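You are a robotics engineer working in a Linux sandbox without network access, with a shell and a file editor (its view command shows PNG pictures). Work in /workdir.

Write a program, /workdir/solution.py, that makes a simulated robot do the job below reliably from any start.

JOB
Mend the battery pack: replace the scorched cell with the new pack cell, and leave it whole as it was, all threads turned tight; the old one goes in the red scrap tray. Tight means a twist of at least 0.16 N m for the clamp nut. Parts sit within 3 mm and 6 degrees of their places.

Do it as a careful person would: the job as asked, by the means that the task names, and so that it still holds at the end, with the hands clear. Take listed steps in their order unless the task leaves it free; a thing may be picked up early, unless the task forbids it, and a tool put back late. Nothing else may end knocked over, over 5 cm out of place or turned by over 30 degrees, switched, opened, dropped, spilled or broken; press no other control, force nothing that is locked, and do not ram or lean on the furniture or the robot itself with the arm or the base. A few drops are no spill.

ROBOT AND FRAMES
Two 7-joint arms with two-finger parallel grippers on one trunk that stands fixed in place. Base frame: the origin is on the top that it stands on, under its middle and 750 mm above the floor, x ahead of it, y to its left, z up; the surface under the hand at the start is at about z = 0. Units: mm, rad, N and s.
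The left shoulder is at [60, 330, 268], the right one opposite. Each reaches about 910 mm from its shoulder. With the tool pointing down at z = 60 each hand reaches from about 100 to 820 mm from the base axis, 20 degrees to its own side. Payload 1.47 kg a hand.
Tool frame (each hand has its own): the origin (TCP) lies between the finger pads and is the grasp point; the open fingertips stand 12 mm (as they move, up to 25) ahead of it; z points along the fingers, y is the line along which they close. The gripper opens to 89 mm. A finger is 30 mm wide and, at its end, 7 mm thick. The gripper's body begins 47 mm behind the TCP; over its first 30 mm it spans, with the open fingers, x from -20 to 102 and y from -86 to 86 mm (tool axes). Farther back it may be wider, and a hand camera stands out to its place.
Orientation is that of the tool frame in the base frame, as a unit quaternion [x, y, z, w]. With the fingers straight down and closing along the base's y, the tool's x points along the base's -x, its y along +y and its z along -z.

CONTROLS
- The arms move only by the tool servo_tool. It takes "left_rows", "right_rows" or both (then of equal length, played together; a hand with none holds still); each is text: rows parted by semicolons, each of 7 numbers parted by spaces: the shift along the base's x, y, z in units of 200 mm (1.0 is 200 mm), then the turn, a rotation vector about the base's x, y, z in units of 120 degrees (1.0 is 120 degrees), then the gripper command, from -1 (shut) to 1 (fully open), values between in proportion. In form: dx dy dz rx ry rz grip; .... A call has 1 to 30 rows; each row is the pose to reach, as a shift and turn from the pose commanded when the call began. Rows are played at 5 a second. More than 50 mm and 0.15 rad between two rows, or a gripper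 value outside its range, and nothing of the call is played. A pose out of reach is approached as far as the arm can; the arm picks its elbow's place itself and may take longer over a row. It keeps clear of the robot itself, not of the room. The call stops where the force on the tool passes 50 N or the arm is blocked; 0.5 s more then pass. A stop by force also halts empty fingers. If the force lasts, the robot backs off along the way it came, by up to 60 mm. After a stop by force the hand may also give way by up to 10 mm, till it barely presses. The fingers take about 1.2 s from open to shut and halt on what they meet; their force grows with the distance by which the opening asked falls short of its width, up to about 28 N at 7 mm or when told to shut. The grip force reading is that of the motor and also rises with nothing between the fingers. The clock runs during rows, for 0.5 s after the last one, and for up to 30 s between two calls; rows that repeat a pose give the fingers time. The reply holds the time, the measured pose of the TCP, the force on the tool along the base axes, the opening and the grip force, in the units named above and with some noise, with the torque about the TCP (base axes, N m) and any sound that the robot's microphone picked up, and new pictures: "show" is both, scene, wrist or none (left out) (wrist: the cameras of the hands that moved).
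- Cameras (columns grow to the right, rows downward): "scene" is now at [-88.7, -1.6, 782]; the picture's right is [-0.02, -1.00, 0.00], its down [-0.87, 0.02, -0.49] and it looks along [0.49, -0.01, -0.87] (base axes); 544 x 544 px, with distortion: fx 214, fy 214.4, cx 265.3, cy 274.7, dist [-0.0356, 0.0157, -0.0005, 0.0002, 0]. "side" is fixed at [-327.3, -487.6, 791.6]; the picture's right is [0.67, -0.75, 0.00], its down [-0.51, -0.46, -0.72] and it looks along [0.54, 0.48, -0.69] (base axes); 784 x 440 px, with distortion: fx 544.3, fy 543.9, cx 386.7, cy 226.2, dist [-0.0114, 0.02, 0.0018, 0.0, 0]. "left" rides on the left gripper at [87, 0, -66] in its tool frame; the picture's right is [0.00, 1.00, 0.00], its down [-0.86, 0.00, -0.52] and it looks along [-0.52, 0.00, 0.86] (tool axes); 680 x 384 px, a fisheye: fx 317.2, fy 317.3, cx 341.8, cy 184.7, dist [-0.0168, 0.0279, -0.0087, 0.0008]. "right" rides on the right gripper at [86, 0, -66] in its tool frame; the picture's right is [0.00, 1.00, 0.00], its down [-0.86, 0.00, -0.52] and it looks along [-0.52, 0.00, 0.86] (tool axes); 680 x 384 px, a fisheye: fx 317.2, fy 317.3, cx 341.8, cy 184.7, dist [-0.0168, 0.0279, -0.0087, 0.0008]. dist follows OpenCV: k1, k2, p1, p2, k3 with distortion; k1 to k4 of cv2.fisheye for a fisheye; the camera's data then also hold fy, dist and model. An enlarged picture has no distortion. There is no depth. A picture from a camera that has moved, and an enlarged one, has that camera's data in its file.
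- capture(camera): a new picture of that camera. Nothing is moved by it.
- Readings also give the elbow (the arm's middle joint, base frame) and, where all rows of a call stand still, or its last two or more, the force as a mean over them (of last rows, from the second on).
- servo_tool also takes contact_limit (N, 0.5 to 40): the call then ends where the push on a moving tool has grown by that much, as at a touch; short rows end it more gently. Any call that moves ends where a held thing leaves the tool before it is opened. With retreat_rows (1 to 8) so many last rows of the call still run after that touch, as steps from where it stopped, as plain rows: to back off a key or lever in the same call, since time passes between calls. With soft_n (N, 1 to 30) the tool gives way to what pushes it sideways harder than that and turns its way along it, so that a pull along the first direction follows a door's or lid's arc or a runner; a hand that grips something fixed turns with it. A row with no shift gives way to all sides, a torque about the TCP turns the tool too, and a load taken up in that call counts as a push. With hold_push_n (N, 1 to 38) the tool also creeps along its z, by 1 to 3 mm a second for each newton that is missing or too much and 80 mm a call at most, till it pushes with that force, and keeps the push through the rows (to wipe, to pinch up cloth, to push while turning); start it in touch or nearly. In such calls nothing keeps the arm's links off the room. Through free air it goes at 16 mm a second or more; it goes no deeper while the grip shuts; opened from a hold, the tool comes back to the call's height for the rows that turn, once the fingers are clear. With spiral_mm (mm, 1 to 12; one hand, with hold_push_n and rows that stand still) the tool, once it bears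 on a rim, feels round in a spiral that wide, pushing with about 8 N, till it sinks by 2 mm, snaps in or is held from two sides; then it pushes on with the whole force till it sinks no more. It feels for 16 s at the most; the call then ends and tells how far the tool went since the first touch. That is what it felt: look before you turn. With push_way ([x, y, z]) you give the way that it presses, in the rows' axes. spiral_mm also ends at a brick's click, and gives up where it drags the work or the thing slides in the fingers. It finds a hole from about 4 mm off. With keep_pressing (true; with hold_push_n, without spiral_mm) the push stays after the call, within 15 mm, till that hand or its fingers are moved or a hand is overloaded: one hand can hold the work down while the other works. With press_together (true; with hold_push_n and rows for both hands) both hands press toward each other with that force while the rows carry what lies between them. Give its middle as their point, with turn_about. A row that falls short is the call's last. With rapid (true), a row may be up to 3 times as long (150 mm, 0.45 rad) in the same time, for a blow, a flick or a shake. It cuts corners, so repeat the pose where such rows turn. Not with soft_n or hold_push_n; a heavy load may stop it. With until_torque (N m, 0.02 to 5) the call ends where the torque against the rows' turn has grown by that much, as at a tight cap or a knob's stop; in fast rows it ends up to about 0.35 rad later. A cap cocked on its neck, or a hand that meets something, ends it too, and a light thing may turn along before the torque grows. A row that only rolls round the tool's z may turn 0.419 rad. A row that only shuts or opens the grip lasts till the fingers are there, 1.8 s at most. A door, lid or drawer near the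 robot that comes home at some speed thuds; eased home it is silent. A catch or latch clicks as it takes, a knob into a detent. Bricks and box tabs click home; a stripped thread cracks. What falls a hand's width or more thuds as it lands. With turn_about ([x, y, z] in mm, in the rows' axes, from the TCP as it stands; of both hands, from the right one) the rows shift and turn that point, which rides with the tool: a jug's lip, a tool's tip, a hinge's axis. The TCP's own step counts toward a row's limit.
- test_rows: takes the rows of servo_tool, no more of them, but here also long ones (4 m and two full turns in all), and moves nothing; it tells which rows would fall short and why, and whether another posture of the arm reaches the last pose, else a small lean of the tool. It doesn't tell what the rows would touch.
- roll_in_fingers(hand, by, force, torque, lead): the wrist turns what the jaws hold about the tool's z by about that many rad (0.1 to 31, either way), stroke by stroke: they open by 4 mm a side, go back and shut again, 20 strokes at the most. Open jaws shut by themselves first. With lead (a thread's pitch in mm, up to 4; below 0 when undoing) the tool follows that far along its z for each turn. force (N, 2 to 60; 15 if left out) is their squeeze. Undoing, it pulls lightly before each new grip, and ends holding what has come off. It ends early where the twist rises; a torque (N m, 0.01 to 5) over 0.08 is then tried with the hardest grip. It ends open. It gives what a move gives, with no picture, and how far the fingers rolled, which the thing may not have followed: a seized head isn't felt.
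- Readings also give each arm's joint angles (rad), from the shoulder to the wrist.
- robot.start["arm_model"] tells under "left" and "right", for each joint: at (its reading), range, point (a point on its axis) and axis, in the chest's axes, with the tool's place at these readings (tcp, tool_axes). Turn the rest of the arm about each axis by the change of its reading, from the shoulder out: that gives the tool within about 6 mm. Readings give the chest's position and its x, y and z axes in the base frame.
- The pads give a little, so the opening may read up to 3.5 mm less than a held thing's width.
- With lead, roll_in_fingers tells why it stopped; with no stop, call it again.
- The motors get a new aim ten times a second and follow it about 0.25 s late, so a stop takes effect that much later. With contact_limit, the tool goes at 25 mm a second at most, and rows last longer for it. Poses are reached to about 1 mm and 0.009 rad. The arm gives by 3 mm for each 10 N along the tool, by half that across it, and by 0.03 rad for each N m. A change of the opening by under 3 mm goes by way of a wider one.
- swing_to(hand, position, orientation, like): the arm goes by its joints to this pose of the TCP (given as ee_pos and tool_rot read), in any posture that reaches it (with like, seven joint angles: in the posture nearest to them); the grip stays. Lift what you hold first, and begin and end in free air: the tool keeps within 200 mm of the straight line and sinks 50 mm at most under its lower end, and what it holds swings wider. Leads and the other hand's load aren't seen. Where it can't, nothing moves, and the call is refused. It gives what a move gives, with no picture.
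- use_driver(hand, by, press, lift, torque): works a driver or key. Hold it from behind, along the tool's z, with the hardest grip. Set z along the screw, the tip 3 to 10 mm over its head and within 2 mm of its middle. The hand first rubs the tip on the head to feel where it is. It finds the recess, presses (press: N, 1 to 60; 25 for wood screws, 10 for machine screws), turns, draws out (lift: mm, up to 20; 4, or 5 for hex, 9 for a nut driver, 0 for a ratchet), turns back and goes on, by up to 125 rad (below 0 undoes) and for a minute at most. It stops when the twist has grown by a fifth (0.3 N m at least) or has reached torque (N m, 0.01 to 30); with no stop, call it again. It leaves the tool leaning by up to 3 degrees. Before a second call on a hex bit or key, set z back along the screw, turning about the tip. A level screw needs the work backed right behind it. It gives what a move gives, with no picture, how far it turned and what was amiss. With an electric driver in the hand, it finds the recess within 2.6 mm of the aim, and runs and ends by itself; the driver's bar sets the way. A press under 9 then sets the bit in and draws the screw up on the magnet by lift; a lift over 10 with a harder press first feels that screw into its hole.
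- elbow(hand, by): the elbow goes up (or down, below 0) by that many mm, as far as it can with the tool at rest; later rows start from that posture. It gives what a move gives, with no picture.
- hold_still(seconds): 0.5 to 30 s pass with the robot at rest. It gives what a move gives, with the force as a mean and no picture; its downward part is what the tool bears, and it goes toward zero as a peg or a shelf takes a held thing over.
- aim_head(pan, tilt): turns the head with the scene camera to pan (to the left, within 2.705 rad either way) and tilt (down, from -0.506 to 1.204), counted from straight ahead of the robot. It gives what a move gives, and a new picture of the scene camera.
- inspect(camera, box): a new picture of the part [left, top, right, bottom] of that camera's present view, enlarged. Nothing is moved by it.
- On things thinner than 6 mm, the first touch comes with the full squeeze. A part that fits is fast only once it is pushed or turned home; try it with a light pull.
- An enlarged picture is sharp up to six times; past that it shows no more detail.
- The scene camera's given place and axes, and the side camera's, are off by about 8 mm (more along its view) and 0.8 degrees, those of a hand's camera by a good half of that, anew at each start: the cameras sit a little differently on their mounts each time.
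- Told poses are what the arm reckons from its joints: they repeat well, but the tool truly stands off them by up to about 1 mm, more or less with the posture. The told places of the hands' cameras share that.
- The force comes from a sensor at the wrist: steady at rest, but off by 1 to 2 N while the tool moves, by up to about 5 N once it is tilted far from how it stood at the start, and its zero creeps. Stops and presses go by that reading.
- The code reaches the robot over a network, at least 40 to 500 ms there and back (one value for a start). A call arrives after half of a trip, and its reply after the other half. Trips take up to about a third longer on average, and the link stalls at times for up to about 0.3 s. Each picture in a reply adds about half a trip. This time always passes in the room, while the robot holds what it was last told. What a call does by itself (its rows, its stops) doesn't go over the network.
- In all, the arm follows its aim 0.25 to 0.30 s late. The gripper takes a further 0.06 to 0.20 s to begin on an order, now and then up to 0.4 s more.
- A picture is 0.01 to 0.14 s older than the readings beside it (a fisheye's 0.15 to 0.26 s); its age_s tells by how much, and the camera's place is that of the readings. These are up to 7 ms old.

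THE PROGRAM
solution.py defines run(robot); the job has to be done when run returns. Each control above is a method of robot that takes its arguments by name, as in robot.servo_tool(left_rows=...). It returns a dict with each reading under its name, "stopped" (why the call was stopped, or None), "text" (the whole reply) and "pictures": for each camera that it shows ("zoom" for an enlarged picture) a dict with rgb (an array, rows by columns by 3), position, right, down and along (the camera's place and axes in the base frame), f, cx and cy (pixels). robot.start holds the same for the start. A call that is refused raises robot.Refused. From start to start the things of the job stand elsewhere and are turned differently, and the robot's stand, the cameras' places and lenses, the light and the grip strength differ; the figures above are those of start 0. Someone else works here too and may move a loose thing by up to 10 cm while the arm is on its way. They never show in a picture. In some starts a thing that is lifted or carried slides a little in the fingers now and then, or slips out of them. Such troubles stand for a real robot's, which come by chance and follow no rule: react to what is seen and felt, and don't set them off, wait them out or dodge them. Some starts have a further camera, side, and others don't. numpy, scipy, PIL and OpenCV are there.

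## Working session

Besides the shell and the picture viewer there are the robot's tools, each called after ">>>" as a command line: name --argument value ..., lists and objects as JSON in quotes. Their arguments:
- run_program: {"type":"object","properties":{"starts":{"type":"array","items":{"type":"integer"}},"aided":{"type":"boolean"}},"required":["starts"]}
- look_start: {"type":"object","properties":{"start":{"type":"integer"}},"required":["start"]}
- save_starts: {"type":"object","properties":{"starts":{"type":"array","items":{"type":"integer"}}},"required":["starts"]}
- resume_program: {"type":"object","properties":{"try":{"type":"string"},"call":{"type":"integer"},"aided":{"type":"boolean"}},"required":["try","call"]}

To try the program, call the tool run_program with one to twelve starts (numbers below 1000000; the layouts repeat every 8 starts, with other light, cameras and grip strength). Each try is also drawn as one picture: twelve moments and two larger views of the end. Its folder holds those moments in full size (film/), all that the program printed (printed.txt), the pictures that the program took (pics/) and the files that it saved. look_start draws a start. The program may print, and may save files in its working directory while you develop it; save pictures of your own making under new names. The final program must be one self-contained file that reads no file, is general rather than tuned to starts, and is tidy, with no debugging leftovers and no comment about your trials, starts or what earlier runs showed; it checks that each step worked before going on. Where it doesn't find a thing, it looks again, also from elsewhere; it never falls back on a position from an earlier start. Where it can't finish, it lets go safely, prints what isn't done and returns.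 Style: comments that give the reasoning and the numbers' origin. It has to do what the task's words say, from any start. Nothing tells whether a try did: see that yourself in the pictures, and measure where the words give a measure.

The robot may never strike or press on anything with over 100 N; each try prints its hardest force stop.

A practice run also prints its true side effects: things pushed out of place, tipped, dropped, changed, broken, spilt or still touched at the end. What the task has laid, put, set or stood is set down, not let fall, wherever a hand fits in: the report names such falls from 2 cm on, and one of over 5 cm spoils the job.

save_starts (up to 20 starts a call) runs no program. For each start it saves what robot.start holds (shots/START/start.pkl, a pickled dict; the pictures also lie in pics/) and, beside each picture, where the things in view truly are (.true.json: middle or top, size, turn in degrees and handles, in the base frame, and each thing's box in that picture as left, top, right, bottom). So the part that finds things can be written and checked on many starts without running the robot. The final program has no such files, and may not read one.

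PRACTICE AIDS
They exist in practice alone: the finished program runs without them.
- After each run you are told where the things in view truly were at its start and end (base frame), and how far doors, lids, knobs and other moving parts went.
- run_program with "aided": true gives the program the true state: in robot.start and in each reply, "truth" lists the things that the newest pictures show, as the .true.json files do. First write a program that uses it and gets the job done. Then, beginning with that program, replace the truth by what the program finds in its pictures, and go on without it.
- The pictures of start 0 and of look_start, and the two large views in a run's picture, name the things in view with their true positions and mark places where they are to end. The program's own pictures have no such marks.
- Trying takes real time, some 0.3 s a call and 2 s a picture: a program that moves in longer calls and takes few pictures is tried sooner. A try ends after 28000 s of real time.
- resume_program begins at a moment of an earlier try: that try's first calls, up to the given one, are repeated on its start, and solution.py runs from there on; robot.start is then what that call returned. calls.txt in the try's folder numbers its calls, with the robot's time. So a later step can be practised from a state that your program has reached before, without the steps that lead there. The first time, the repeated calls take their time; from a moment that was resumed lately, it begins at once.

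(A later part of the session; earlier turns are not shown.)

```bash
cd /workdir && cat src/a_parts.py src/b_sight.py
```

```text
"""Mend the battery pack.

The pack is a stack on two threaded posts: four cells in a spacer, then a bus
bar, a pad, a board and a lid, clamped by two nuts. The program takes the nuts
and the plates off and parks them on free table, stands the scorched cell in the
red tray, puts the new one in its place and builds the stack up again.

Each thing is looked at just before it is touched and measured again in the
fingers before it is fitted, since things may be moved, slide or slip out.
Lengths are in mm and angles in rad, in the base frame unless said otherwise.
"""
import itertools
from collections import namedtuple

import cv2
import numpy as np
from scipy.optimize import least_squares
from scipy.spatial.transform import Rotation

UP = np.array([0.0, 0.0, 1.0])
DEG = np.pi / 180
COMPASS = np.arange(0, 360, 30) * DEG


class Stuck(Exception):
    """The job cannot go on."""


class Misfit(Exception):
    """A step has not worked, but may with a new look and a new grip."""


class Lost(Misfit):
    """A part has left the fingers before its time and has to be looked for."""

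    def __init__(self, thing, how):
        super().__init__(f'the {thing.name} {how}')
        self.thing = thing


def wrap(angle, period=2 * np.pi):
    return (angle + period / 2) % period - period / 2


def at(place, z):
    return np.array([place[0], place[1], z], float)


def towards(heading):
    return np.array([np.cos(heading), np.sin(heading), 0.0])


def apart(a, b):
    return float(np.hypot(a[0] - b[0], a[1] - b[1]))


# ------------------------------------------------------------------ the parts

class Shape(namedtuple('Shape', 'length width corner')):
    """A rectangle with round corners; a disc where all of it is corner."""

    def distance(self, x, y):
        """Signed distance from the outline, negative inside."""
        a = np.abs(x) - self.length / 2 + self.corner
        b = np.abs(y) - self.width / 2 + self.corner
        outside = np.hypot(np.maximum(a, 0), np.maximum(b, 0))
        return outside + np.minimum(np.maximum(a, b), 0) - self.corner

    def outline(self):
        """Points round the outline, and the outward direction at each."""
        half = np.array([self.length / 2 - self.corner, self.width / 2 - self.corner, 0])
        normals = [towards(a) for a in np.arange(7.5, 360, 15) * DEG]
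        cores = [np.sign(n) * half for n in normals]
        for along, across, spacing in ((0, 1, 5), (1, 0, 2)):
            for s in np.linspace(-1, 1, int(2 * half[along] / spacing)):
                for side in (-1, 1):
                    normals.append(side * np.eye(3)[across])
                    cores.append((normals[-1] + s * np.eye(3)[along]) * half)
        return np.array(cores) + self.corner * np.array(normals), np.array(normals)


def disc(diameter):
    return Shape(diameter, diameter, diameter / 2)


# A thing's pose is (x, y, z, heading, pitch, roll): the middle of its top face
# and the turn of its long axis. It is described to the cameras in two ways.
# A Patch serves the rough search: at height z the colour fills the band `has`
# and is missing from the band `lacks` (distances from the shape's outline).
# A Rim serves the exact fit: the outline of a face of that colour at (x, z),
# with an upright wall of the same colour reaching `wall` below it. For a
# `barrel`, it is the cut along the axis of a lying cylinder.
Patch = namedtuple('Patch', 'colour shape z has lacks', defaults=(0, (-99, 0), (1, 7)))
Rim = namedtuple('Rim', 'colour shape wall x z barrel', defaults=(0, 0, 0, False))
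# A way in which a thing may rest, `tipped` over by so many degrees.
Form = namedtuple('Form', 'shape height patches rims tipped', defaults=(0,))


class Thing:
    def __init__(self, name, shape, height, patches=(), rims=(), seat=None, station=0.0):
        self.name = name
        self.forms = [Form(shape, height, patches, rims)]
        self.assume(self.forms[0])
        self.seat = seat                # height of its top when it is in the pack
        self.station = station          # its place along the pack
        self.in_pack = seat is not None
        self.fallen = False             # only then can it have any but its first form
        self.pose = None                # where it was last seen or put

    def assume(self, form):
        self.shape, self.height, self.patches, self.rims, self.tipped = form

    @property
    def round(self):
        return self.shape.length == self.shape.width

    def covers(self, place, margin=0):
        return self.shape.distance(*turn_of(self.pose).inv().apply(place[:3] - self.pose[:3])[:2]) < margin

    def holds(self, thing):
        """Whether the other thing is within this one, and not resting on top of it."""
        return self.covers(thing.pose, -8) and thing.pose[2] - thing.height < self.pose[2] - 3


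# Sizes and heights are measured on the parts themselves.
POST = 64.0                             # from the pack's middle to a post
POST_TOP = 118.0
CELL_TOP = 75.0
SPACER_TOP = 64.0
BASE_TOP = 10.0
CELL_STATIONS = (-39.0, -13.0, 13.0, 39.0)
PITCH = 1.0                             # of the posts' thread
TRAY_FLOOR = 4.0
MESH = 16.0                             # the hand is tested for room at points so far apart; a post counts as that thick
CELL_CAP = disc(14.2)                   # the white end of a sound cell, 1.3 mm under its pole
NUT_RIM = Rim('dark', disc(25.6), 8.5, z=-0.5)


def on_edge(plate, colour):
    (length, width, corner), height = plate.shape, plate.height
    edge = Shape(length - corner, height, 1)
    return Form(edge, width, [Patch(colour, edge, -3, lacks=(9, 15))], [Rim(colour, edge, width)], 90)


def make_plate(name, colour, shape, height, seat):
    plate = Thing(name, shape, height, [Patch(colour, shape)], [Rim(colour, shape, 6)], seat)
    plate.forms.append(on_edge(plate, colour))
    return plate


def make_board():
    """It is black, with a green print on top."""
    shape, green = Shape(146, 34, 7), Shape(100.5, 28.2, 0.5)
    board = Thing('protection board', shape, 8, [Patch('green', green)], [Rim('green', green, z=0.5)], 97)
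    board.forms += [on_edge(board, 'dark'), Form(shape, 11, [Patch('dark', shape)], [Rim('dark', shape, 8)], 180)]
    return board


def make_plates():
    """From the lowest up."""
    return [make_plate('bus bar', 'copper', Shape(146, 18, 4), 6, 81),
            make_plate('pressure pad', 'red', Shape(146, 26, 6), 8, 89),
            make_board(),
            make_plate('lid', 'blue', Shape(150, 40, 6), 10, 107)]


def make_nut(name, station):
    # Seen aslant, the wall widens the black blot by up to 5 mm.
    patch = Patch('dark', disc(26), -5, (-99, 0), (5, 10))
    return Thing(name, disc(26), 15, [patch], [NUT_RIM], 122, station)


def lying_cell(colour):
    side = Shape(63.5, 18, 1)
    return Form(side, 18, [Patch(colour, side, -9, lacks=(4, 10))], [Rim(colour, side, z=-9, barrel=True)], 90)


def make_new_cell():
    patches = [Patch('orange', CELL_CAP, -1, (0, 2), (-99, -1)),
               Patch('orange', disc(18), -58, (-99, -2), (3, 9))]
    rims = [Rim('pale', CELL_CAP, z=-1.3), Rim('orange', disc(18), 63, z=-1.3)]
    cell = Thing('new cell', disc(18), 65, patches, rims, CELL_TOP)
    cell.in_pack = False
    return cell


def make_scorched_cell():
    """Its black skin mirrors what is round it, but its pole is always tarnished."""
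    pole = disc(8)
    patches = [Patch('orange', pole, 0, (-99, -0.5), (1, 4)), Patch('pale', pole, -1, (1, 4), (-99, -0.5))]
    rims = [Rim('orange', pole, 1), Rim('pale', disc(17.2), z=-1.3)]
    cell = Thing('scorched cell', disc(18), 65, patches, rims, CELL_TOP)
    cell.forms.append(lying_cell('dark'))
    return cell


def make_spacer():
    shape = Shape(146, 34, 6)
    patches = [Patch('light', shape, 0, (-6, 0)), Patch('orange', Shape(96, 18, 9), 6)]
    rims = [Rim('light', shape, 8)] + [Rim('pale', CELL_CAP, 0, x, 9.7) for x in CELL_STATIONS]
    return Thing('spacer', shape, 8, patches, rims, SPACER_TOP)


def make_frame():
    """The rest of the pack, which only has to be kept clear of."""
    return [Thing('base', Shape(170, 90, 8), 20, seat=20),
            Thing('cells', Shape(96, 18, 9), 65, seat=CELL_TOP),
            *(Thing('post', disc(MESH), 110, seat=POST_TOP, station=x) for x in (-POST, POST))]


def make_tray():
    shape = Shape(130, 76, 8)
    return Thing('red tray', shape, 26, [Patch('red', shape, -8)], [Rim('red', shape, 20)])


def make_drawing():
    """The lid as the leaflet shows it from above; it tells where the leaflet stands."""
    shape = Shape(104, 28, 4)
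    return Thing('leaflet', shape, 43, [Patch('blue', shape), Patch('dark', shape, 0, (3, 10), (-99, -3))])


# -------------------------------------------------------------------- seeing

# Hue (degrees), saturation and value of each colour, once the picture is scaled
# so that the table is white with value 1. Hue hardly changes with the light.
# The board's green is glossy and nearly washed out where it mirrors the arm.
COLOURS = {'red': ((-15, 13), (0.4, 1), (0.08, 9)),
           'orange': ((15, 55), (0.35, 1), (0.15, 9)),
           'green': ((105, 170), (0.08, 1), (0.05, 9)),
           'blue': ((205, 235), (0.45, 1), (0.15, 9)),
           'pale': ((-60, 300), (0, 0.3), (0.15, 9)),
           'table': ((-60, 300), (0, 0.2), (0.42, 9))}
SEEN = 0.35                             # share of an outline that must lie on edges; chance gives up to 0.25
SURE = 0.6                              # what merely resembles the thing stays under this share


class View:
    """A picture and the camera that took it.

    `fix` is how the camera truly sits on its mount: a turn and a shift in its
    own axes. `white` is taken from the picture unless it is given.
    """

    def __init__(self, picture, fix=np.zeros(6), white=None):
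        self.lens = picture
        rgb = picture['rgb'].astype(np.float32)
        self.white = self.white_of(rgb) if white is None else white
        self.rgb = cv2.GaussianBlur(rgb / self.white, (0, 0), 0.7)
        self.hsv = cv2.cvtColor(self.rgb, cv2.COLOR_RGB2HSV)
        self.hsv[..., 0] = (self.hsv[..., 0] + 60) % 360 - 60
        self.masks = {'glare': (rgb[..., 0] >= 250).astype(np.float32)}
        self.correct(fix)

    @staticmethod
    def white_of(rgb):
        """The table, the leaflet and the arms are the palest things in any wide view."""
        pixels = rgb[::3, ::3].reshape(-1, 3)
        pixels = pixels[pixels.max(1) < 250]
        paleness = pixels.min(1)
        low, high = np.percentile(paleness, [75, 95])
        return np.maximum(np.median(pixels[(paleness >= low) & (paleness <= high)], 0), 1)

    def correct(self, fix):
        told = np.array([self.lens[k] for k in ('right', 'down', 'along')], float).T
        self.axes = told @ Rotation.from_rotvec(fix[:3]).as_matrix()
        self.origin = np.array(self.lens['position']) + told @ fix[3:]

    def project(self, points):
        lens = self.lens
        q = (points - self.origin) @ self.axes
        xy = q[..., :2] / np.maximum(q[..., 2:], 1e-3)
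        r = np.maximum(np.linalg.norm(xy, axis=-1, keepdims=True), 1e-9)
        if lens.get('model') == 'fisheye':
            t = np.arctan(r)
            xy = xy * t / r * np.polyval([*lens['dist'][::-1], 1], t * t)
        elif lens.get('dist') is not None:
            xy = xy * (1 + lens['dist'][0] * r ** 2 + lens['dist'][1] * r ** 4)
        return xy * [lens['f'], lens.get('fy', lens['f'])] + [lens['cx'], lens['cy']]

    def mask(self, colour):
        """How far each pixel has the colour. Sheen and shade leave dark and light a matter of degree."""
        if colour not in self.masks:
            if colour in COLOURS:
                low, high = np.array(COLOURS[colour]).T
                mask = ((self.hsv >= low) & (self.hsv <= high)).all(-1)
            elif colour == 'copper':
                # Where it mirrors a lamp, it is too bright to have any colour.
                mask = np.maximum(self.mask('orange'), self.mask('glare') / 2)
            else:
                dark = np.clip(-np.log(self.hsv[..., 2] / 1.3 + 1e-6) / 2, 0, 1.2)
                mask = dark if colour == 'dark' else 1 - dark
            self.masks[colour] = mask.astype(np.float32)
        return self.masks[colour]

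    def pixels_round(self, thing, pose, margin):
        points, normals = thing.shape.outline()
        ring = turn_of(pose).apply(points + margin * normals) + pose[:3]
        return np.clip(self.project(np.vstack([ring, ring - thing.height * UP])), -9999, 9999)

    def overlook(self, things):
        """Lets their colour count for so little that they are not taken for something else of that colour."""
        for thing in things:
            hull = cv2.convexHull(self.pixels_round(thing, thing.pose, 4).astype(np.int32))
            cv2.fillConvexPoly(self.mask(thing.rims[0].colour), hull, 0.25)
        return self

    @staticmethod
    def read(image, pixels, outside=0.0):
        pixels = np.clip(pixels, -9, 9999).astype(np.float32)
        return cv2.remap(image, pixels, None, cv2.INTER_LINEAR, borderValue=[outside] * 3)

    def from_above(self, colour, centre, z, span, step, outside=0.0):
        """Where the level z shows that colour: a map by (x, y) round `centre`, and its places."""
        ticks = np.arange(-round(span / step), round(span / step) + 1) * step
        places = np.stack(np.meshgrid(centre[0] + ticks, centre[1] + ticks, z, indexing='ij'), -1)[:, :, 0]
        return self.read(self.mask(colour), self.project(places), outside), places

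    def share(self, colour, centre, radius):
        """How much of a level square round that point shows the colour."""
        return float(self.from_above(colour, centre, centre[2], radius, radius / 6)[0].mean())

    def paleness(self, centre, radius):
        """The mean of the weakest colour channel over such a square: 1 for white."""
        places = self.from_above('pale', centre, centre[2], radius, radius / 6)[1]
        return float(self.read(self.rgb, self.project(places)).min(-1).mean())


def rough_poses(view, thing, centre, z, span, count=3):
    """The likeliest level poses of a thing with its top at z, within `span` of `centre`."""
    step = 1.0 if thing.shape.width < 20 and thing.round else 2.0
    size = int((thing.shape.length / 2 + 16) / step)
    x, y = np.mgrid[-size:size + 1, -size:size + 1] * step
    maps = [view.from_above(p.colour, centre, z + p.z, span + size * step, step) for p in thing.patches]
    headings = [0.0] if thing.round else np.arange(0, 180, 4) * DEG
    scores = []
    for heading in headings:
        c, s = np.cos(heading), np.sin(heading)
        score = 0
        for patch, (colour_map, _) in zip(thing.patches, maps):
            d = patch.shape.distance(c * x + s * y, c * y - s * x)
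            has, lacks = ((d > low) & (d <= high) for low, high in (patch.has, patch.lacks))
            score += cv2.filter2D(colour_map, -1, has / has.sum() - lacks / lacks.sum())
        scores.append(score[size:-size, size:-size] / len(maps))
    scores, places = np.array(scores), maps[0][1][size:-size, size:-size]
    poses = []
    while len(poses) < count and scores.max() > 0.3:
        k, i, j = np.unravel_index(scores.argmax(), scores.shape)
        poses.append(np.array([*places[i, j, :2], z, headings[k], 0, 0]))
        scores[:, np.linalg.norm(places - places[i, j], axis=-1) < thing.shape.length / 2 + 12] = 0
    return poses


def shows_feet(view, pose):
    """Whether the lid lies face down: the inner wall of its far foot then shows as a band across it."""
    turn = turn_of(pose)
    far = -np.sign(turn.inv().apply(view.origin - pose[:3])[0])
    shades = np.array([np.mean([view.share('dark', pose[:3] + turn.apply([far * x, y, 0]), 0.7)
                                for y in (-13, -10, -7, 7, 10, 13)]) for x in range(42, 61)])
    before, after = shades[4:-4] - shades[:-8], shades[4:-4] - shades[8:]
    # The edge of a shadow differs from one side only. 0.05 is a tenth in brightness.
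    return bool(np.any((before * after > 0) & (np.minimum(abs(before), abs(after)) > 0.05)))


def turn_of(pose):
    return Rotation.from_euler('ZYX', pose[3:6])


class Outline:
    """The rims of a thing as points that can be matched with a picture's edges."""

    def __init__(self, rims):
        parts = [(rim, *rim.shape.outline()) for rim in rims]
        self.points = np.vstack([points + [rim.x, 0, rim.z] for rim, points, _ in parts])
        self.normals = np.vstack([normals for _, _, normals in parts])
        self.walls = np.concatenate([[rim.wall] * len(points) for rim, points, _ in parts])
        self.colours = np.concatenate([[rim.colour] * len(points) for rim, points, _ in parts])
        self.barrel = rims[0].barrel

    def match(self, view, pose, reach):
        """Looks across the outline, `reach` mm either way, for the edge of the face.

        Returns the matched points (in the thing's frame), their edges in the
        picture, and the edges' normals in mm per pixel.
        """
        turn = turn_of(pose)
        # Where a wall faces the camera, the colour ends at its foot.
        eye = turn.inv().apply(view.origin - pose[:3])
        facing = np.sum((eye - self.points) * self.normals, 1) > 0
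        local = self.points - np.outer(self.walls * facing, UP)
        if self.barrel:
            # A cylinder is as wide from every side. Its ends arch towards the camera, or away if they face it.
            x, y, z = local.T
            arched = np.c_[x, y, np.sqrt(np.abs(z ** 2 - y ** 2)) * np.where(x * eye[0] > x * x, -1, 1)]
            local = Rotation.from_euler('x', np.arctan2(-eye[1], eye[2])).apply(arched) + np.outer(z, UP)
        world = turn.apply(local) + pose[:3]
        pixels = view.project(world)
        tangent = view.project(world + 0.1 * turn.apply(np.cross(UP, self.normals))) - pixels
        normal = tangent[:, ::-1] * [-1, 1] / (np.linalg.norm(tangent, axis=1, keepdims=True) + 1e-12)
        normal *= np.sign(np.sum(normal * (view.project(world + turn.apply(self.normals)) - pixels), 1))[:, None]
        scale = view.lens['f'] / np.linalg.norm(world - view.origin, axis=1)

        offsets = np.outer(np.maximum(reach * scale, 3.5), np.linspace(-1, 1, 33))
        lines = pixels[:, None] + offsets[..., None] * normal[:, None]
        # The root evens out the contrast of lit and shaded edges.
        profile = np.sqrt(view.read(view.rgb, lines))
        slope = np.linalg.norm(profile[:, 4:] - profile[:, :-4], axis=-1)
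        aside = (np.maximum(scale, 2.5)[:, None] * normal)[:, None]
        ends = np.zeros(offsets.shape, bool)
        for colour in set(self.colours):
            own = self.colours == colour
            within, beyond = (view.read(view.mask(colour), (lines + side * aside)[own]) for side in (-1, 1))
            ends[own] = (within > 0.3) & (beyond < within - 0.08)
        # Stacked parts give edges close together: the face's own is the first clear one from within.
        middle = slope[:, 1:-1]
        peaks = (middle >= slope[:, :-2]) & (middle > slope[:, 2:]) & ends[:, 3:-3]
        peaks &= middle > np.maximum(0.45 * np.where(peaks, middle, 0).max(1, keepdims=True), 0.015)
        rows, k = np.arange(len(local)), peaks.argmax(1)
        before, top, after = (slope[rows, k + i] for i in range(3))
        between = (before - after) / np.minimum(2 * (before - 2 * top + after), -1e-9)
        edges = pixels + normal * (offsets[rows, k + 3] + between * offsets[:, 17])[:, None]
        seen = ((lines >= 0) & (lines <= np.array(view.rgb.shape[1::-1]) - 1)).all((1, 2))
        good = seen & peaks.any(1)
        return local[good], edges[good], (normal / scale[:, None])[good]


def adjust(sightings, guess, spread, reaches=(6, 4, 2.5, 1.5, 1.5)):
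    """Changes the numbers in `guess` until the outlines lie on the pictures' edges.

    `sightings(numbers)` lists (view, outline, pose); `spread` is how far each
    number may be off, 0 if it is known. Returns the numbers and the share of the
    outlines that then has an edge within 0.5 mm (or within 0.7 pixels).
    """
    numbers, spread = np.array(guess, float), np.array(spread, float)
    free = np.flatnonzero(spread)
    for reach in reaches:
        matches = [outline.match(view, pose, reach) for view, outline, pose in sightings(numbers)]

        def misfit(values):
            return np.concatenate([
                np.sum((view.project(turn_of(pose).apply(local) + pose[:3]) - edges) * normals, 1)
                for (view, _, pose), (local, edges, normals) in zip(sightings(values), matches)])

        error = misfit(numbers)
        slopes = np.array([misfit(numbers + 1e-3 * spread * np.eye(len(spread))[i]) - error for i in free]).T * 1e3
        strayed, change = (numbers - guess)[free] / spread[free], np.zeros(len(free))
        # Least squares in which stray edges count less and less. Neighbouring
        # points err together, so each counts as if it were good to 0.7 mm only.
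        for tolerance in reach / np.array([2, 4, 8]):
            weight = 2 / (1 + ((error + slopes @ change) / tolerance) ** 2)
            change = -np.linalg.solve((slopes.T * weight) @ slopes + np.eye(len(free)),
                                      (slopes.T * weight) @ error + strayed)
        numbers[free] += change * spread[free]
    pixel = np.concatenate([np.linalg.norm(normals, axis=1) for _, _, normals in matches])
    close = np.abs(misfit(numbers)) < np.maximum(0.5, 0.7 * pixel)
    return numbers, close.sum() / sum(len(outline.points) for _, outline, _ in sightings(numbers))


def fit_pose(view, rims, guess, spread, **options):
    outline = Outline(rims)
    return adjust(lambda pose: [(view, outline, pose)], guess, spread, **options)


def best_fit(view, rims, guesses, spread, **options):
    """The pose that fits best from any of the guesses, and how well it fits."""
    return max((fit_pose(view, rims, guess, spread, **options) for guess in guesses), key=lambda fit: fit[1])


def mounting(views, poses, outline, z):
    """The camera's fix by which its views of one thing at height z agree.

    `poses` are what each view shows by itself. Returns the thing's true pose,
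    the fix, and how well the two fit the views.
    """
    def pixels(view, pose):
        return view.project(turn_of(pose).apply(outline.points) + pose[:3]).ravel()

    def sightings(numbers):
        for view in views:
            view.correct(numbers[6:])
        return [(view, outline, numbers[:6]) for view in views]

    def misfit(change):
        expected = [pixels(view, pose) for view, _, pose in sightings(guess + change * spread)]
        return np.r_[0.2 * (np.concatenate(expected) - seen), change]

    seen = np.concatenate([pixels(view, pose) for view, pose in zip(views, poses)])
    guess = np.r_[at(poses[-1], z), poses[-1][3], np.zeros(8)]
    spread = np.array([10, 10, 0, 0.1, 0, 0] + [0.008] * 3 + [4] * 3)
    guess = guess + least_squares(misfit, np.zeros(12)).x * spread
    numbers, quality = adjust(sightings, guess, spread, reaches=(2, 1.5, 1.5))
    return numbers[:6], numbers[6:], quality
```

>>> resume_program --try "061_start74" --call 136 --aided true

```text
start 74: the program ran to its end; ended at 708 s after 188 calls; force stops 0; side effects: pack lid is still touched; picture: runs/065_start74/film.png
truly, at the start (base frame, mm): battery pack base middle [139.0, 31.0, 59.0], turned -95.0 degrees; pack cell middle [142.0, 70.0, 42.0], turned -95.0 degrees; pack cell middle [140.0, 44.0, 42.0], turned -95.0 degrees; pack cell middle [200.0, 304.0, 37.0], turned -57.0 degrees; pack cell middle [135.0, -8.0, 42.0], turned -95.0 degrees; cell spacer middle [139.0, 31.0, 60.0], turned -95.0 degrees; copper bus bar middle [139.0, 31.0, 78.0], turned -95.0 degrees; pressure pad middle [139.0, 31.0, 85.0], turned -95.0 degrees; protection board middle [139.0, 31.0, 94.0], turned -95.0 degrees; pack lid middle [139.0, 31.0, 102.0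], turned -95.0 degrees; clamp nut middle [145.0, 95.0, 114.0], turned -95.0 degrees; clamp nut middle [133.0, -33.0, 114.0], turned -95.0 degrees; scorched cell middle [137.0, 18.0, 42.0], turned -95.0 degrees; red scrap tray top [210.0, -330.0, 4.0], turned -106.0 degrees; dust blower middle [328.0, 335.0, 56.0], turned -85.0 degrees; leaflet middle [318.0, 15.0, 133.0], turned -90.0 degrees
truly, at the end (base frame, mm): battery pack base middle [131.0, 1.0, 59.0], turned -109.0 degrees; pack cell middle [143.0, 38.0, 43.0], turned -108.0 degrees; pack cell middle [135.0, 13.0, 43.0], turned -108.0 degrees; pack cell middle [200.0, 304.0, 37.0], turned -57.0 degrees; pack cell middle [118.0, -36.0, 43.0], turned -108.0 degrees; cell spacer middle [131.0, 1.0, 60.0], turned -109.0 degrees; copper bus bar middle [131.0, 0.0, 78.0], turned -109.0 degrees; pressure pad middle [130.0, 1.0, 85.0], turned -109.0 degrees; protection board middle [131.0, 1.0, 95.0], turned -109.0 degrees; pack lid middle [191.0, -49.0, 40.0], turned -104.0 degrees; clamp nut middle [384.0, -437.0, 8.0], turned 76.0 degrees; clamp nut middle [504.0, -474.0, 8.0], turned -101.0 degrees; scorched cell middle [127.0, -11.0, 43.0], turned -108.0 degrees; red scrap tray top [210.0, -330.0, 4.0], turned -106.0 degrees; output flange middle [28.0, -185.0, 25.0], turned -102.0 degrees; leaflet middle [324.0, 14.0, 133.0], turned -90.0 degrees
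1 Trying again: the lid was lost
27 Trying again: no hand got round the lid
62 Trying again: no hand got round the lid
87 OK
126 Trying again: the lid slipped out of the fingers
150 Trying again: no hand got round the lid
163 Trying again: the left arm did not get where it was sent
188 there is no free place for the lid
```

>>> resume_program --try "061_start75" --call 140 --aided true

```text
start 75: the program ran to its end; ended at 613 s after 127 calls; force stops 0; side effects: none; picture: runs/066_start75/film.png
truly, at the start (base frame, mm): battery pack base middle [108.0, -10.0, 59.0], turned -89.0 degrees; pack cell middle [107.0, 29.0, 42.0], turned -89.0 degrees; pack cell middle [108.0, 3.0, 42.0], turned -89.0 degrees; pack cell middle [201.0, 337.0, 37.0], turned -112.0 degrees; pack cell middle [109.0, -49.0, 42.0], turned -89.0 degrees; cell spacer middle [108.0, -10.0, 60.0], turned -89.0 degrees; copper bus bar middle [108.0, -10.0, 78.0], turned -89.0 degrees; pressure pad middle [108.0, -10.0, 85.0], turned -89.0 degrees; protection board middle [108.0, -10.0, 94.0], turned -89.0 degrees; pack lid middle [108.0, -10.0, 102.0], turned -89.0 degrees; clamp nut middle [106.0, 54.0, 114.0], turned -89.0 degrees; clamp nut middle [110.0, -74.0, 114.0], turned -89.0 degrees; scorched cell middle [108.0, -23.0, 42.0], turned -89.0 degrees; red scrap tray top [204.0, -347.0, 4.0], turned -64.0 degrees; leaflet middle [301.0, -9.0, 133.0], turned -89.0 degrees; dust blower middle [328.0, 335.0, 56.0], turned -85.0 degrees
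truly, at the end (base frame, mm): battery pack base middle [108.0, -11.0, 59.0], turned -88.0 degrees; pack cell middle [107.0, 29.0, 43.0], turned -88.0 degrees; pack cell middle [108.0, 3.0, 43.0], turned -88.0 degrees; pack cell middle [201.0, 337.0, 37.0], turned -112.0 degrees; cell spacer middle [108.0, -10.0, 60.0], turned -88.0 degrees; pressure pad middle [108.0, -10.0, 85.0], turned -88.0 degrees; protection board middle [108.0, -10.0, 95.0], turned -88.0 degrees; pack lid middle [109.0, -10.0, 102.0], turned -88.0 degrees; clamp nut middle [228.0, -510.0, 8.0], turned 138.0 degrees; clamp nut middle [516.0, -486.0, 8.0], turned -98.0 degrees; red scrap tray top [204.0, -347.0, 4.0], turned -64.0 degrees; leaflet middle [301.0, -9.0, 133.0], turned -89.0 degrees; output flange middle [28.0, -185.0, 25.0], turned -102.0 degrees; green t-shirt middle [318.0, 535.0, 37.0], its own corners (two of the hem, then the upper outer ends) [[291.0, 504.0, 6.0], [302.0, 562.0, 5.0], [287.0, 624.0, 5.0], [356.0, 489.0, 5.0]], the middle of its top edge [331.0, 594.0, 41.0], 20% lying open; dust blower middle [328.0, 335.0, 56.0], turned -85.0 degrees; scrap tray middle [204.0, -347.0, 13.0], turned -64.0 degrees
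1 Trying again: the lid was lost
24 Trying again: no hand got round the lid
55 OK
127 OK, back in
```

```bash
cd /workdir && cat src/c_arm.py src/d_room.py
```

```text
# -------------------------------------------------------------------- moving

FINGERTIP = 25.0                        # nearly shut fingers end this far ahead of the TCP
FINGER_HALF = 15.0                      # half a finger's width
ROLL_RANGE = 168 * DEG                  # of the wrist, either way from the arm's bearing


class Stance(namedtuple('Stance', 'x y z heading lean opening')):
    """A pose of the hand, and the gap between its fingers.

    `heading` is where the camera stands out to. A `lean` below 0 tilts the wrist
    that way too, about the line along which the fingers close.
    """

    @property
    def point(self):
        return np.array(self[:3])

    def raised(self, by):
        return self._replace(z=self.z + by)


def attitude(stances):
    heading, lean = np.asarray(stances).T[3:5]
    return Rotation.from_euler('ZXY', np.transpose([heading, np.full_like(lean, np.pi), lean]))


# How a thing sits in the fingers: its place in the tool frame, its heading less
# the hand's, and the lean of the hand at which it is level.
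Hold = namedtuple('Hold', 'offset twist lean')


class Arm:
    def __init__(self, robot, side):
        self.robot, self.side = robot, side
        self.shoulder = np.array([60.0, 330.0 if side == 'left' else -330.0, 268.0])
        # Straight ahead of the shoulder and higher than all that stands on the table.
        self.ready = Stance(330.0, self.shoulder[1], 400.0, 0.0, 0.0, 60.0)
        # Swung outward from there, it leaves room for the other arm on this side.
        self.rest = self.ready._replace(x=280.0, y=1.45 * self.shoulder[1])
        # The pack's heading is to the left. Over it, each hand points away from its shoulder.
        self.plain_twist = np.pi if side == 'left' else 0.0
        self.fix = np.zeros(6)          # see View
        self.load = self.hold = None
        self.read(robot.start, 0.0)
        self.aim, self.aim_turn = self.stance, self.turn
        self.idle_force = self.idle_twist = 0.0

    def read(self, reply, heading):
        def reading(name):
            return reply.get(f'{self.side}_{name}')

        self.turn = Rotation.from_quat(reading('tool_rot'))
        x, y, z = self.turn.as_matrix().T
        heading += wrap(np.arctan2(y[0], -y[1]) - heading)
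        self.stance = Stance(*reading('ee_pos'), heading, np.arctan2(x[2], -z[2]), reading('gripper_width'))
        self.force = (reading('mean force') or reading('force'))[2]
        self.twist = reading('torque')[2]
        # Left to itself, the elbow creeps round the shoulder until a joint is at its end.
        self.wound_up = abs(reading('joint angles')[0]) > 2 or abs(reading('joint angles')[2]) > 1.5

    def bearing(self, place):
        return np.arctan2(place[1] - self.shoulder[1], place[0] - self.shoulder[0])

    def easiest(self, heading, place, period=2 * np.pi):
        """Of the headings that do the same, the one with the least roll of the wrist."""
        return self.bearing(place) + wrap(heading - self.bearing(place), period)

    def lift_to_reach(self, stances, margin):
        """How much higher each stance has to be for the arm to take it.

        By the arm's model the wrist lies 247 mm behind the TCP and 76 mm off the
        tool's axis. The elbow lets it come 155 to 580 mm from the shoulder.
        """
        axis = attitude(stances).apply(UP)
        flange = stances[:, :3] - 247 * axis - self.shoulder
        outward = flange * [1, 1, 0]
        outward -= axis * np.sum(outward * axis, 1, keepdims=True)
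        wrist = flange - 76 * outward / np.linalg.norm(outward, axis=1, keepdims=True)
        spare = (155 + margin) ** 2 - wrist[:, 0] ** 2 - wrist[:, 1] ** 2
        lift = np.where(spare > 0, np.sqrt(np.abs(spare)) - wrist[:, 2], -np.inf)
        overwound = np.abs(stances[:, 3] - self.bearing(stances.T)) > ROLL_RANGE
        return np.where(overwound | (np.linalg.norm(wrist, axis=1) > 580), 9999, lift)

    def body(self, stances):
        """Points on the underside of the hand, and of its load unless it is open, for each stance."""
        load = None if stances[:, 5].all() else self.load
        gap = (load.shape.width if load else stances[:, 5].max()) / 2
        # From the fingertips back: x from and to, y from and to (both ways), z.
        boxes = [(-15, 15, gap, gap + 9, FINGERTIP), (-15, 15, gap, gap + 13, 8), (-15, 15, gap, gap + 24, -21),
                 (-25, 25, 0, 52 + 0.8 * gap, -42), (73, 109, 0, 22, -67),
                 *((-55, 55, 0, 55, z) for z in (-85, -190, -290))]
        points = np.array([(x, side * y, z) for x0, x1, y0, y1, z in boxes for side in (-1, 1)
                           for x in np.linspace(x0, x1, int((x1 - x0) / MESH) + 2)
                           for y in np.linspace(y0, y1, int((y1 - y0) / MESH) + 2)])
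        if load:
            foot = load.shape.outline()[0][::3] - load.height * UP
            level = attitude(Stance(0, 0, 0, -self.hold.twist, self.hold.lean, 0))
            points = np.vstack([points, self.hold.offset + level.inv().apply(foot)])
        return stances[:, None, :3] + points @ attitude(stances).inv().as_matrix()

    def unwind(self):
        """Brings the arm into a posture with the elbow up and the wrist mid-range."""
        self.move(self.aim._replace(z=max(self.aim.z, self.ready.z)), strict=False)
        self.read(self.robot.swing_to(hand=self.side, position=list(self.ready[:3]),
                                      orientation=attitude(self.ready).as_quat().tolist(),
                                      like=[0, -0.8, 0, 2.3, 0, 1.5, 0]), 0.0)
        self.aim, self.aim_turn = self.stance._replace(opening=self.aim.opening), self.turn

    def move(self, *ways, step=35, pause=0, strict=True, **options):
        """Goes straight from stance to stance. Tells whether a limit in `options` ended it."""
        rows, last = [], np.array(self.aim)
        for way in map(np.array, ways):
            shift, turn = np.linalg.norm((way - last)[:3]), np.hypot(*(way - last)[3:5])
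            # A row may turn by 0.15 rad, or by 0.419 if it only rolls the hand.
            rolls = bool(rows) and shift < 1 and way[4] == last[4] == 0
            count = int(max(shift / step, turn / (0.4 if rolls else 0.13))) + 1
            rows += [Stance(*row[:5], 0 if self.load else way[5]) for row in np.linspace(last, way, count + 1)[1:]]
            last = way
        rows += rows[-1:] * pause
        for first in range(0, len(rows), 30):
            stopped, miss = self.play(rows[first:first + 30], options)
            if stopped and options:
                return True
            if stopped or (miss > 8 and strict):
                raise Misfit(f'the {self.side} arm did not get where it was sent')
        return False

    def as_rows(self, stances):
        """The stances as the robot takes them: shifts and turns from its present aim."""
        def numbers(row):
            turn = (attitude(row) * self.aim_turn.inv()).as_rotvec()
            if abs(turn[2] - (row.heading - self.aim.heading)) > np.pi:
                turn *= 1 - 2 * np.pi / np.linalg.norm(turn)
            return [*(row.point - self.aim.point) / 200, *turn / (120 * DEG), np.clip(row.opening / 44.5 - 1, -1, 1)]

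        return {f'{self.side}_rows': ';'.join(' '.join(f'{n:.5f}' for n in numbers(row)) for row in stances)}

    def reaches(self, stances):
        """Asks the robot, which also knows how near the hand may come to its own column."""
        return 'fall short' not in self.robot.test_rows(**self.as_rows(stances))['text']

    def play(self, rows, options):
        reply = self.robot.servo_tool(**self.as_rows(rows), **options)
        end = rows[-1]
        self.read(reply, (rows[0].heading + end.heading) / 2 if reply['stopped'] else end.heading)
        # A turn counts by what it does to the end of a plate.
        miss = max(np.linalg.norm(self.stance.point - end.point), 75 * (self.turn * attitude(end).inv()).magnitude())
        self.aim, self.aim_turn = end, attitude(end)
        if reply['stopped'] or miss > 2.5:
            self.forget_aim()
        if self.load and self.stance.opening < max(self.load.shape.width - 6, 3):
            self.load.pose, lost, self.load = self.load_pose(), self.load, None
            raise Lost(lost, 'slipped out of the fingers')
        return reply['stopped'], miss

    def forget_aim(self):
        """Rows count from the robot's aim; after a stop that is where the hand stands."""
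        self.aim, self.aim_turn = self.stance._replace(opening=self.aim.opening), self.turn

    def settle(self, stance):
        """Takes a stance in free air as exactly as the arm can, and notes the sensor's zero."""
        self.move(stance, pause=2)
        if np.linalg.norm(self.stance.point - stance.point) > 0.6:
            self.forget_aim()
            self.move(stance, pause=2)
        self.idle_force, self.idle_twist = self.force, self.twist

    def feel(self, stance, force=3, step=3):
        """Goes slowly towards a stance; tells whether the hand met something."""
        return self.move(stance, step=step, contact_limit=force)

    def press(self, force, **options):
        """Lets the hand sink until it bears down with that force."""
        self.move(self.aim, pause=8, strict=False, hold_push_n=force, push_way=[0, 0, -1], **options)
        self.forget_aim()

    def lift_out(self, height, pull):
        """Lifts what is gripped, unless that takes more than `pull`: the pack tips at 4 N and lifts at 6 to 9."""
        start = self.aim
        for rise in (2, 5, height):
            self.move(start.raised(rise), step=8, pause=3, strict=False)
            if self.idle_force - self.force > pull:
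                self.move(start, step=4, strict=False)
                return False
        return True

    def set_opening(self, opening):
        self.move(self.aim._replace(opening=opening))

    def grasp(self, thing):
        self.set_opening(0)
        # The pads give by up to 3.5 mm, and the lid is 4 mm thinner in its middle.
        if not -5 < self.stance.opening - thing.shape.width < 3:
            raise Misfit(f'the fingers did not close on the {thing.name}')
        self.take_over(thing)

    def take_over(self, thing):
        self.load, thing.in_pack = thing, False
        if thing.round:
            thing.pose[3] = self.aim.heading
        self.note_hold(thing.pose)

    def release(self):
        thing, self.load.pose, self.load = self.load, self.load_pose(), None
        self.set_opening(thing.shape.width + 8)

    def note_hold(self, pose):
        twist = 0.0 if self.load.round else wrap(pose[3] - self.stance.heading)
        lean = self.aim.lean + pose[4] * np.cos(pose[3] - self.stance.heading)
        self.hold = Hold(self.turn.inv().apply(pose[:3] - self.stance.point), twist, lean)

    def load_pose(self):
        offset, twist, lean = self.hold
        return np.array([*self.stance.point + self.turn.apply(offset),
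                         self.stance.heading + twist, (lean - self.aim.lean) * np.cos(twist), 0])

    def stance_for(self, pose):
        """The stance that brings the load, level, to this pose."""
        stance = Stance(0, 0, 0, self.easiest(pose[3] - self.hold.twist, pose), self.hold.lean, 0)
        return Stance(*pose[:3] - attitude(stance).apply(self.hold.offset), *stance[3:])

    def look(self):
        return View(self.robot.capture(camera=self.side)['pictures'][self.side], self.fix)

    def zoom(self, view, thing, pose):
        """An enlarged view of the thing, which is sharper than the wide one."""
        pixels = view.pixels_round(thing, pose, 12 + thing.shape.length / 20)
        frame = np.array(view.rgb.shape[1::-1])
        size = np.clip(np.ptp(pixels, axis=0).max(), 120, frame.min())
        corner = np.clip((pixels.min(0) + pixels.max(0) - size) / 2, 0, frame - size)
        reply = self.robot.inspect(camera=self.side, box=[int(v) for v in (*corner, *corner + size)])
        return View(reply['pictures']['zoom'], self.fix, view.white)


# ------------------------------------------------------------- keeping clear

CLUTTER = 120.0                         # height allowed for things that the program does not know


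class Room:
    """What stands on the table, as a height over each place."""

    def __init__(self, arms, things):
        self.things = things
        # What is fixed, as (shape, pose): the camera mast's foot, bracket and pole,
        # the arms' columns, the walls 650 ahead of the robot and 740 to its right,
        # and the table's far left corner, which belongs to other work.
        self.blocks = [(disc(104), (0, 0, 70, 0)), (Shape(130, 54, 5), (8, 0, 110, 0)), (disc(40), (-25, 0, 800, 0)),
                       *((disc(126), (*arm.shoulder[:2], 340, 0)) for arm in arms),
                       *((Shape(2000, 2000, 0), (x, y, 2000, 0)) for x, y in ((1650, 0), (0, -1740))),
                       (Shape(200, 600, 0), (560, 530, 265, 0))]
        self.drawing = None             # place of the drawing on the leaflet
        self.surveys = {}               # a wide view of the table from each arm

    def height(self, points, margin, ignore=None):
        x, y = points[..., 0], points[..., 1]
        # The leaflet faces the robot. It is 420 wide and 193 deep, and its face
        # rises by 2 in 1 to 265. Its foot's middle is 26 nearer than the drawing
        # and 100 to the left of it.
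        depth, aside = x - (self.drawing[0] - 26) + margin, y - (self.drawing[1] + 100)
        height = np.clip(2 * depth, 0, 265) * ((np.abs(aside) < 210 + margin) & (depth < 193 + 2 * margin))
        known = [(t.shape, t.pose) for t in self.things if t.pose is not None and t is not ignore]
        for shape, pose in self.blocks + known:
            (c, s, _), u, v = towards(pose[3]), x - pose[0], y - pose[1]
            height = np.maximum(height, pose[2] * (shape.distance(c * u + s * v, c * v - s * u) < margin))
        return height

    def bare(self, points):
        """Whether the table under these points was empty in the survey of their side."""
        def seen(view):
            pixels = view.project(points * [1, 1, 0]).reshape(-1, points.shape[-2], 2)
            return view.read(view.mask('table'), pixels).reshape(points.shape[:-1]) > 0.5

        return np.where(points[..., 1] > 0, seen(self.surveys['left']), seen(self.surveys['right']))

    def lift(self, arm, stances, margin, ignore=None):
        """How much higher each stance has to be, to be in reach and clear of all that is known."""
        stances = np.array(stances, float).reshape(-1, 6)
        body = arm.body(stances)
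        overlap = self.height(body, margin, ignore or arm.load) - body[..., 2]
        return np.maximum(overlap.max(1), arm.lift_to_reach(stances, margin))

    def risk(self, stances):
        """How deep the gripper's body and the camera dip into where unknown things may be."""
        stances = np.array(stances, float)
        housing = np.array([(x, y, -67) for x in (75, 100, 125) for y in range(-36, 37, 18)]
                           + [(x, y, -47) for x in (-20, 20) for y in range(-60, 61, 20)])
        points = stances[:, None, :3] + housing @ attitude(stances).inv().as_matrix()
        unknown = ~self.bare(points) & (self.height(points, 10) == 0)
        return (np.maximum(CLUTTER + 10 - points[..., 2], 0) * unknown).mean(1)

    def route(self, arm, goal):
        """The stances of a low way to the goal, straight or with one bend; none if there is no way."""
        start, end = np.array(arm.aim), np.array(goal)
        if goal.lean > 40 * DEG:
            end[:3] -= 120 * attitude(goal).apply(UP)       # such a hand comes in along its axis, under a shoulder
        middle, far = (start + end) / 2, apart(start, end) > 40
        detours = [middle + [dx, dy, 0, 0, 0, 0] for dx in range(-120, 121, 30) for dy in range(-120, 121, 60)]
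        for margin, bends in ((12, detours) if far else (3, [middle]), (3, detours)):
            options = []
            for bend in bends:
                way = np.vstack([np.linspace(start, bend, 10), np.linspace(bend, end, 10)])
                way[:, 2] = 0
                z = max(self.lift(arm, way, margin).max() + 8, min(start[2], end[2]))
                if bends is detours:
                    z = max(z, CLUTTER + 8 - arm.body(way)[..., 2].min())
                options.append((z + 0.1 * (apart(start, bend) + apart(bend, end)), z, bend))
            _, z, bend = min(options, key=lambda option: option[0])
            if z < 450:
                way = [Stance(*s[:2], max(s[2], z), *s[3:]) for s in (start, bend, end)]
                return way + [Stance(*end)] * (apart(end, goal) > 0) + [goal]
        return []

    def leads_to(self, arm, *stances):
        """Whether the hand gets down to these stances, with 5 mm to spare towards its column, and up again."""
        way = self.route(arm, stances[0].raised(35))
        worst = [Stance(*stance.point - 5 * (towards(arm.bearing(stance)) + UP), *stance[3:]) for stance in stances]
        return bool(way) and arm.reaches(way + worst + [stances[-1].raised(180)])

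    def ways_out(self, thing):
        """The ways in which a thing can slide over the table, lengthwise and then aside; the shortest first."""
        outline, heading = turn_of(thing.pose).apply(thing.shape.outline()[0]) + thing.pose[:3], thing.pose[3]
        legs = sorted(itertools.product(range(-270, 271, 30), range(-60, 61, 30)), key=np.linalg.norm)[1:]
        # The leaflet and the walls are square to the robot.
        for (far, wide), way in itertools.product(legs, (heading, heading - wrap(heading, np.pi / 2))):
            along, aside = (np.r_[towards(way + turn), 0, 0, 0] for turn in (0, np.pi / 2))
            shifts = np.vstack([np.linspace(0, far * along, 9), np.linspace(0, wide * aside, 3) + far * along])
            # It may rub along what it lies against now. In the survey, things hide some of the table beside them.
            met = self.height(outline + shifts[:, None, :3], -3, thing)
            if np.isin(met, met[0]).all() and self.bare(outline + shifts[-1, :3]).mean() > 0.6:
                yield shifts

    def admits(self, arm, stance, margin, risk):
        return self.risk([stance])[0] <= risk and self.lift(arm, stance, margin) <= 0

    def free_places(self, arm, thing, risk=0, anywhere=False):
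        """Poses on empty table, the nearest and roomiest first, where the upright hand can take the thing."""
        # First choice is the table ahead of the arm, with the things square to it.
        side = np.sign(arm.shoulder[1])
        grid = np.mgrid[80:540:20, -560:561:20, :1] if anywhere else np.mgrid[180:540:12, 102:561:12, :1]
        places = grid.reshape(3, -1).T * [1, side, 1]
        places = places[self.bare(places) & (self.height(places, 20, arm.load) == 0)]
        places = sorted(places, key=lambda place: apart(place, arm.shoulder))
        headings = COMPASS if anywhere else side * np.array([-90, 0, 90]) * DEG
        for margin in (24, 15):
            u, v = np.meshgrid(np.linspace(-1, 1, 15) * (thing.shape.length / 2 + 12),
                               np.linspace(-1, 1, 7) * (thing.shape.width / 2 + margin))
            for place, heading in itertools.product(places, headings):
                ground = place + np.outer(u, towards(heading)) + np.outer(v, towards(heading + np.pi / 2))
                grip = Stance(*place[:2], FINGERTIP + 8, arm.easiest(heading, place), 0, thing.shape.width + 16)
                if (self.bare(ground).all() and not self.height(ground, 5, arm.load).any()
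                        and self.admits(arm, grip, margin - 12, risk)):
                    yield np.array([*place[:2], thing.height, heading + arm.plain_twist, 0, 0])

    def parking_place(self, arm, later=(), risk=0):
        """A pose for the load. The nearest places are left to the `later` parts, so none is carried over another."""
        count = len(self.blocks)
        for thing in later:
            self.blocks += [(thing.shape, pose) for pose in itertools.islice(self.free_places(arm, thing), 1)]
        turns = np.outer(COMPASS if arm.load.round else 0, np.eye(6)[3])
        poses = (pose + turn for anywhere in (False, True) for pose in self.free_places(arm, arm.load, risk, anywhere)
                 for turn in turns if self.admits(arm, arm.stance_for(pose + turn).raised(8), 6, risk))
        pose = next((pose for pose in poses if self.leads_to(arm, arm.stance_for(pose))), None)
        del self.blocks[count:]
        return pose
```

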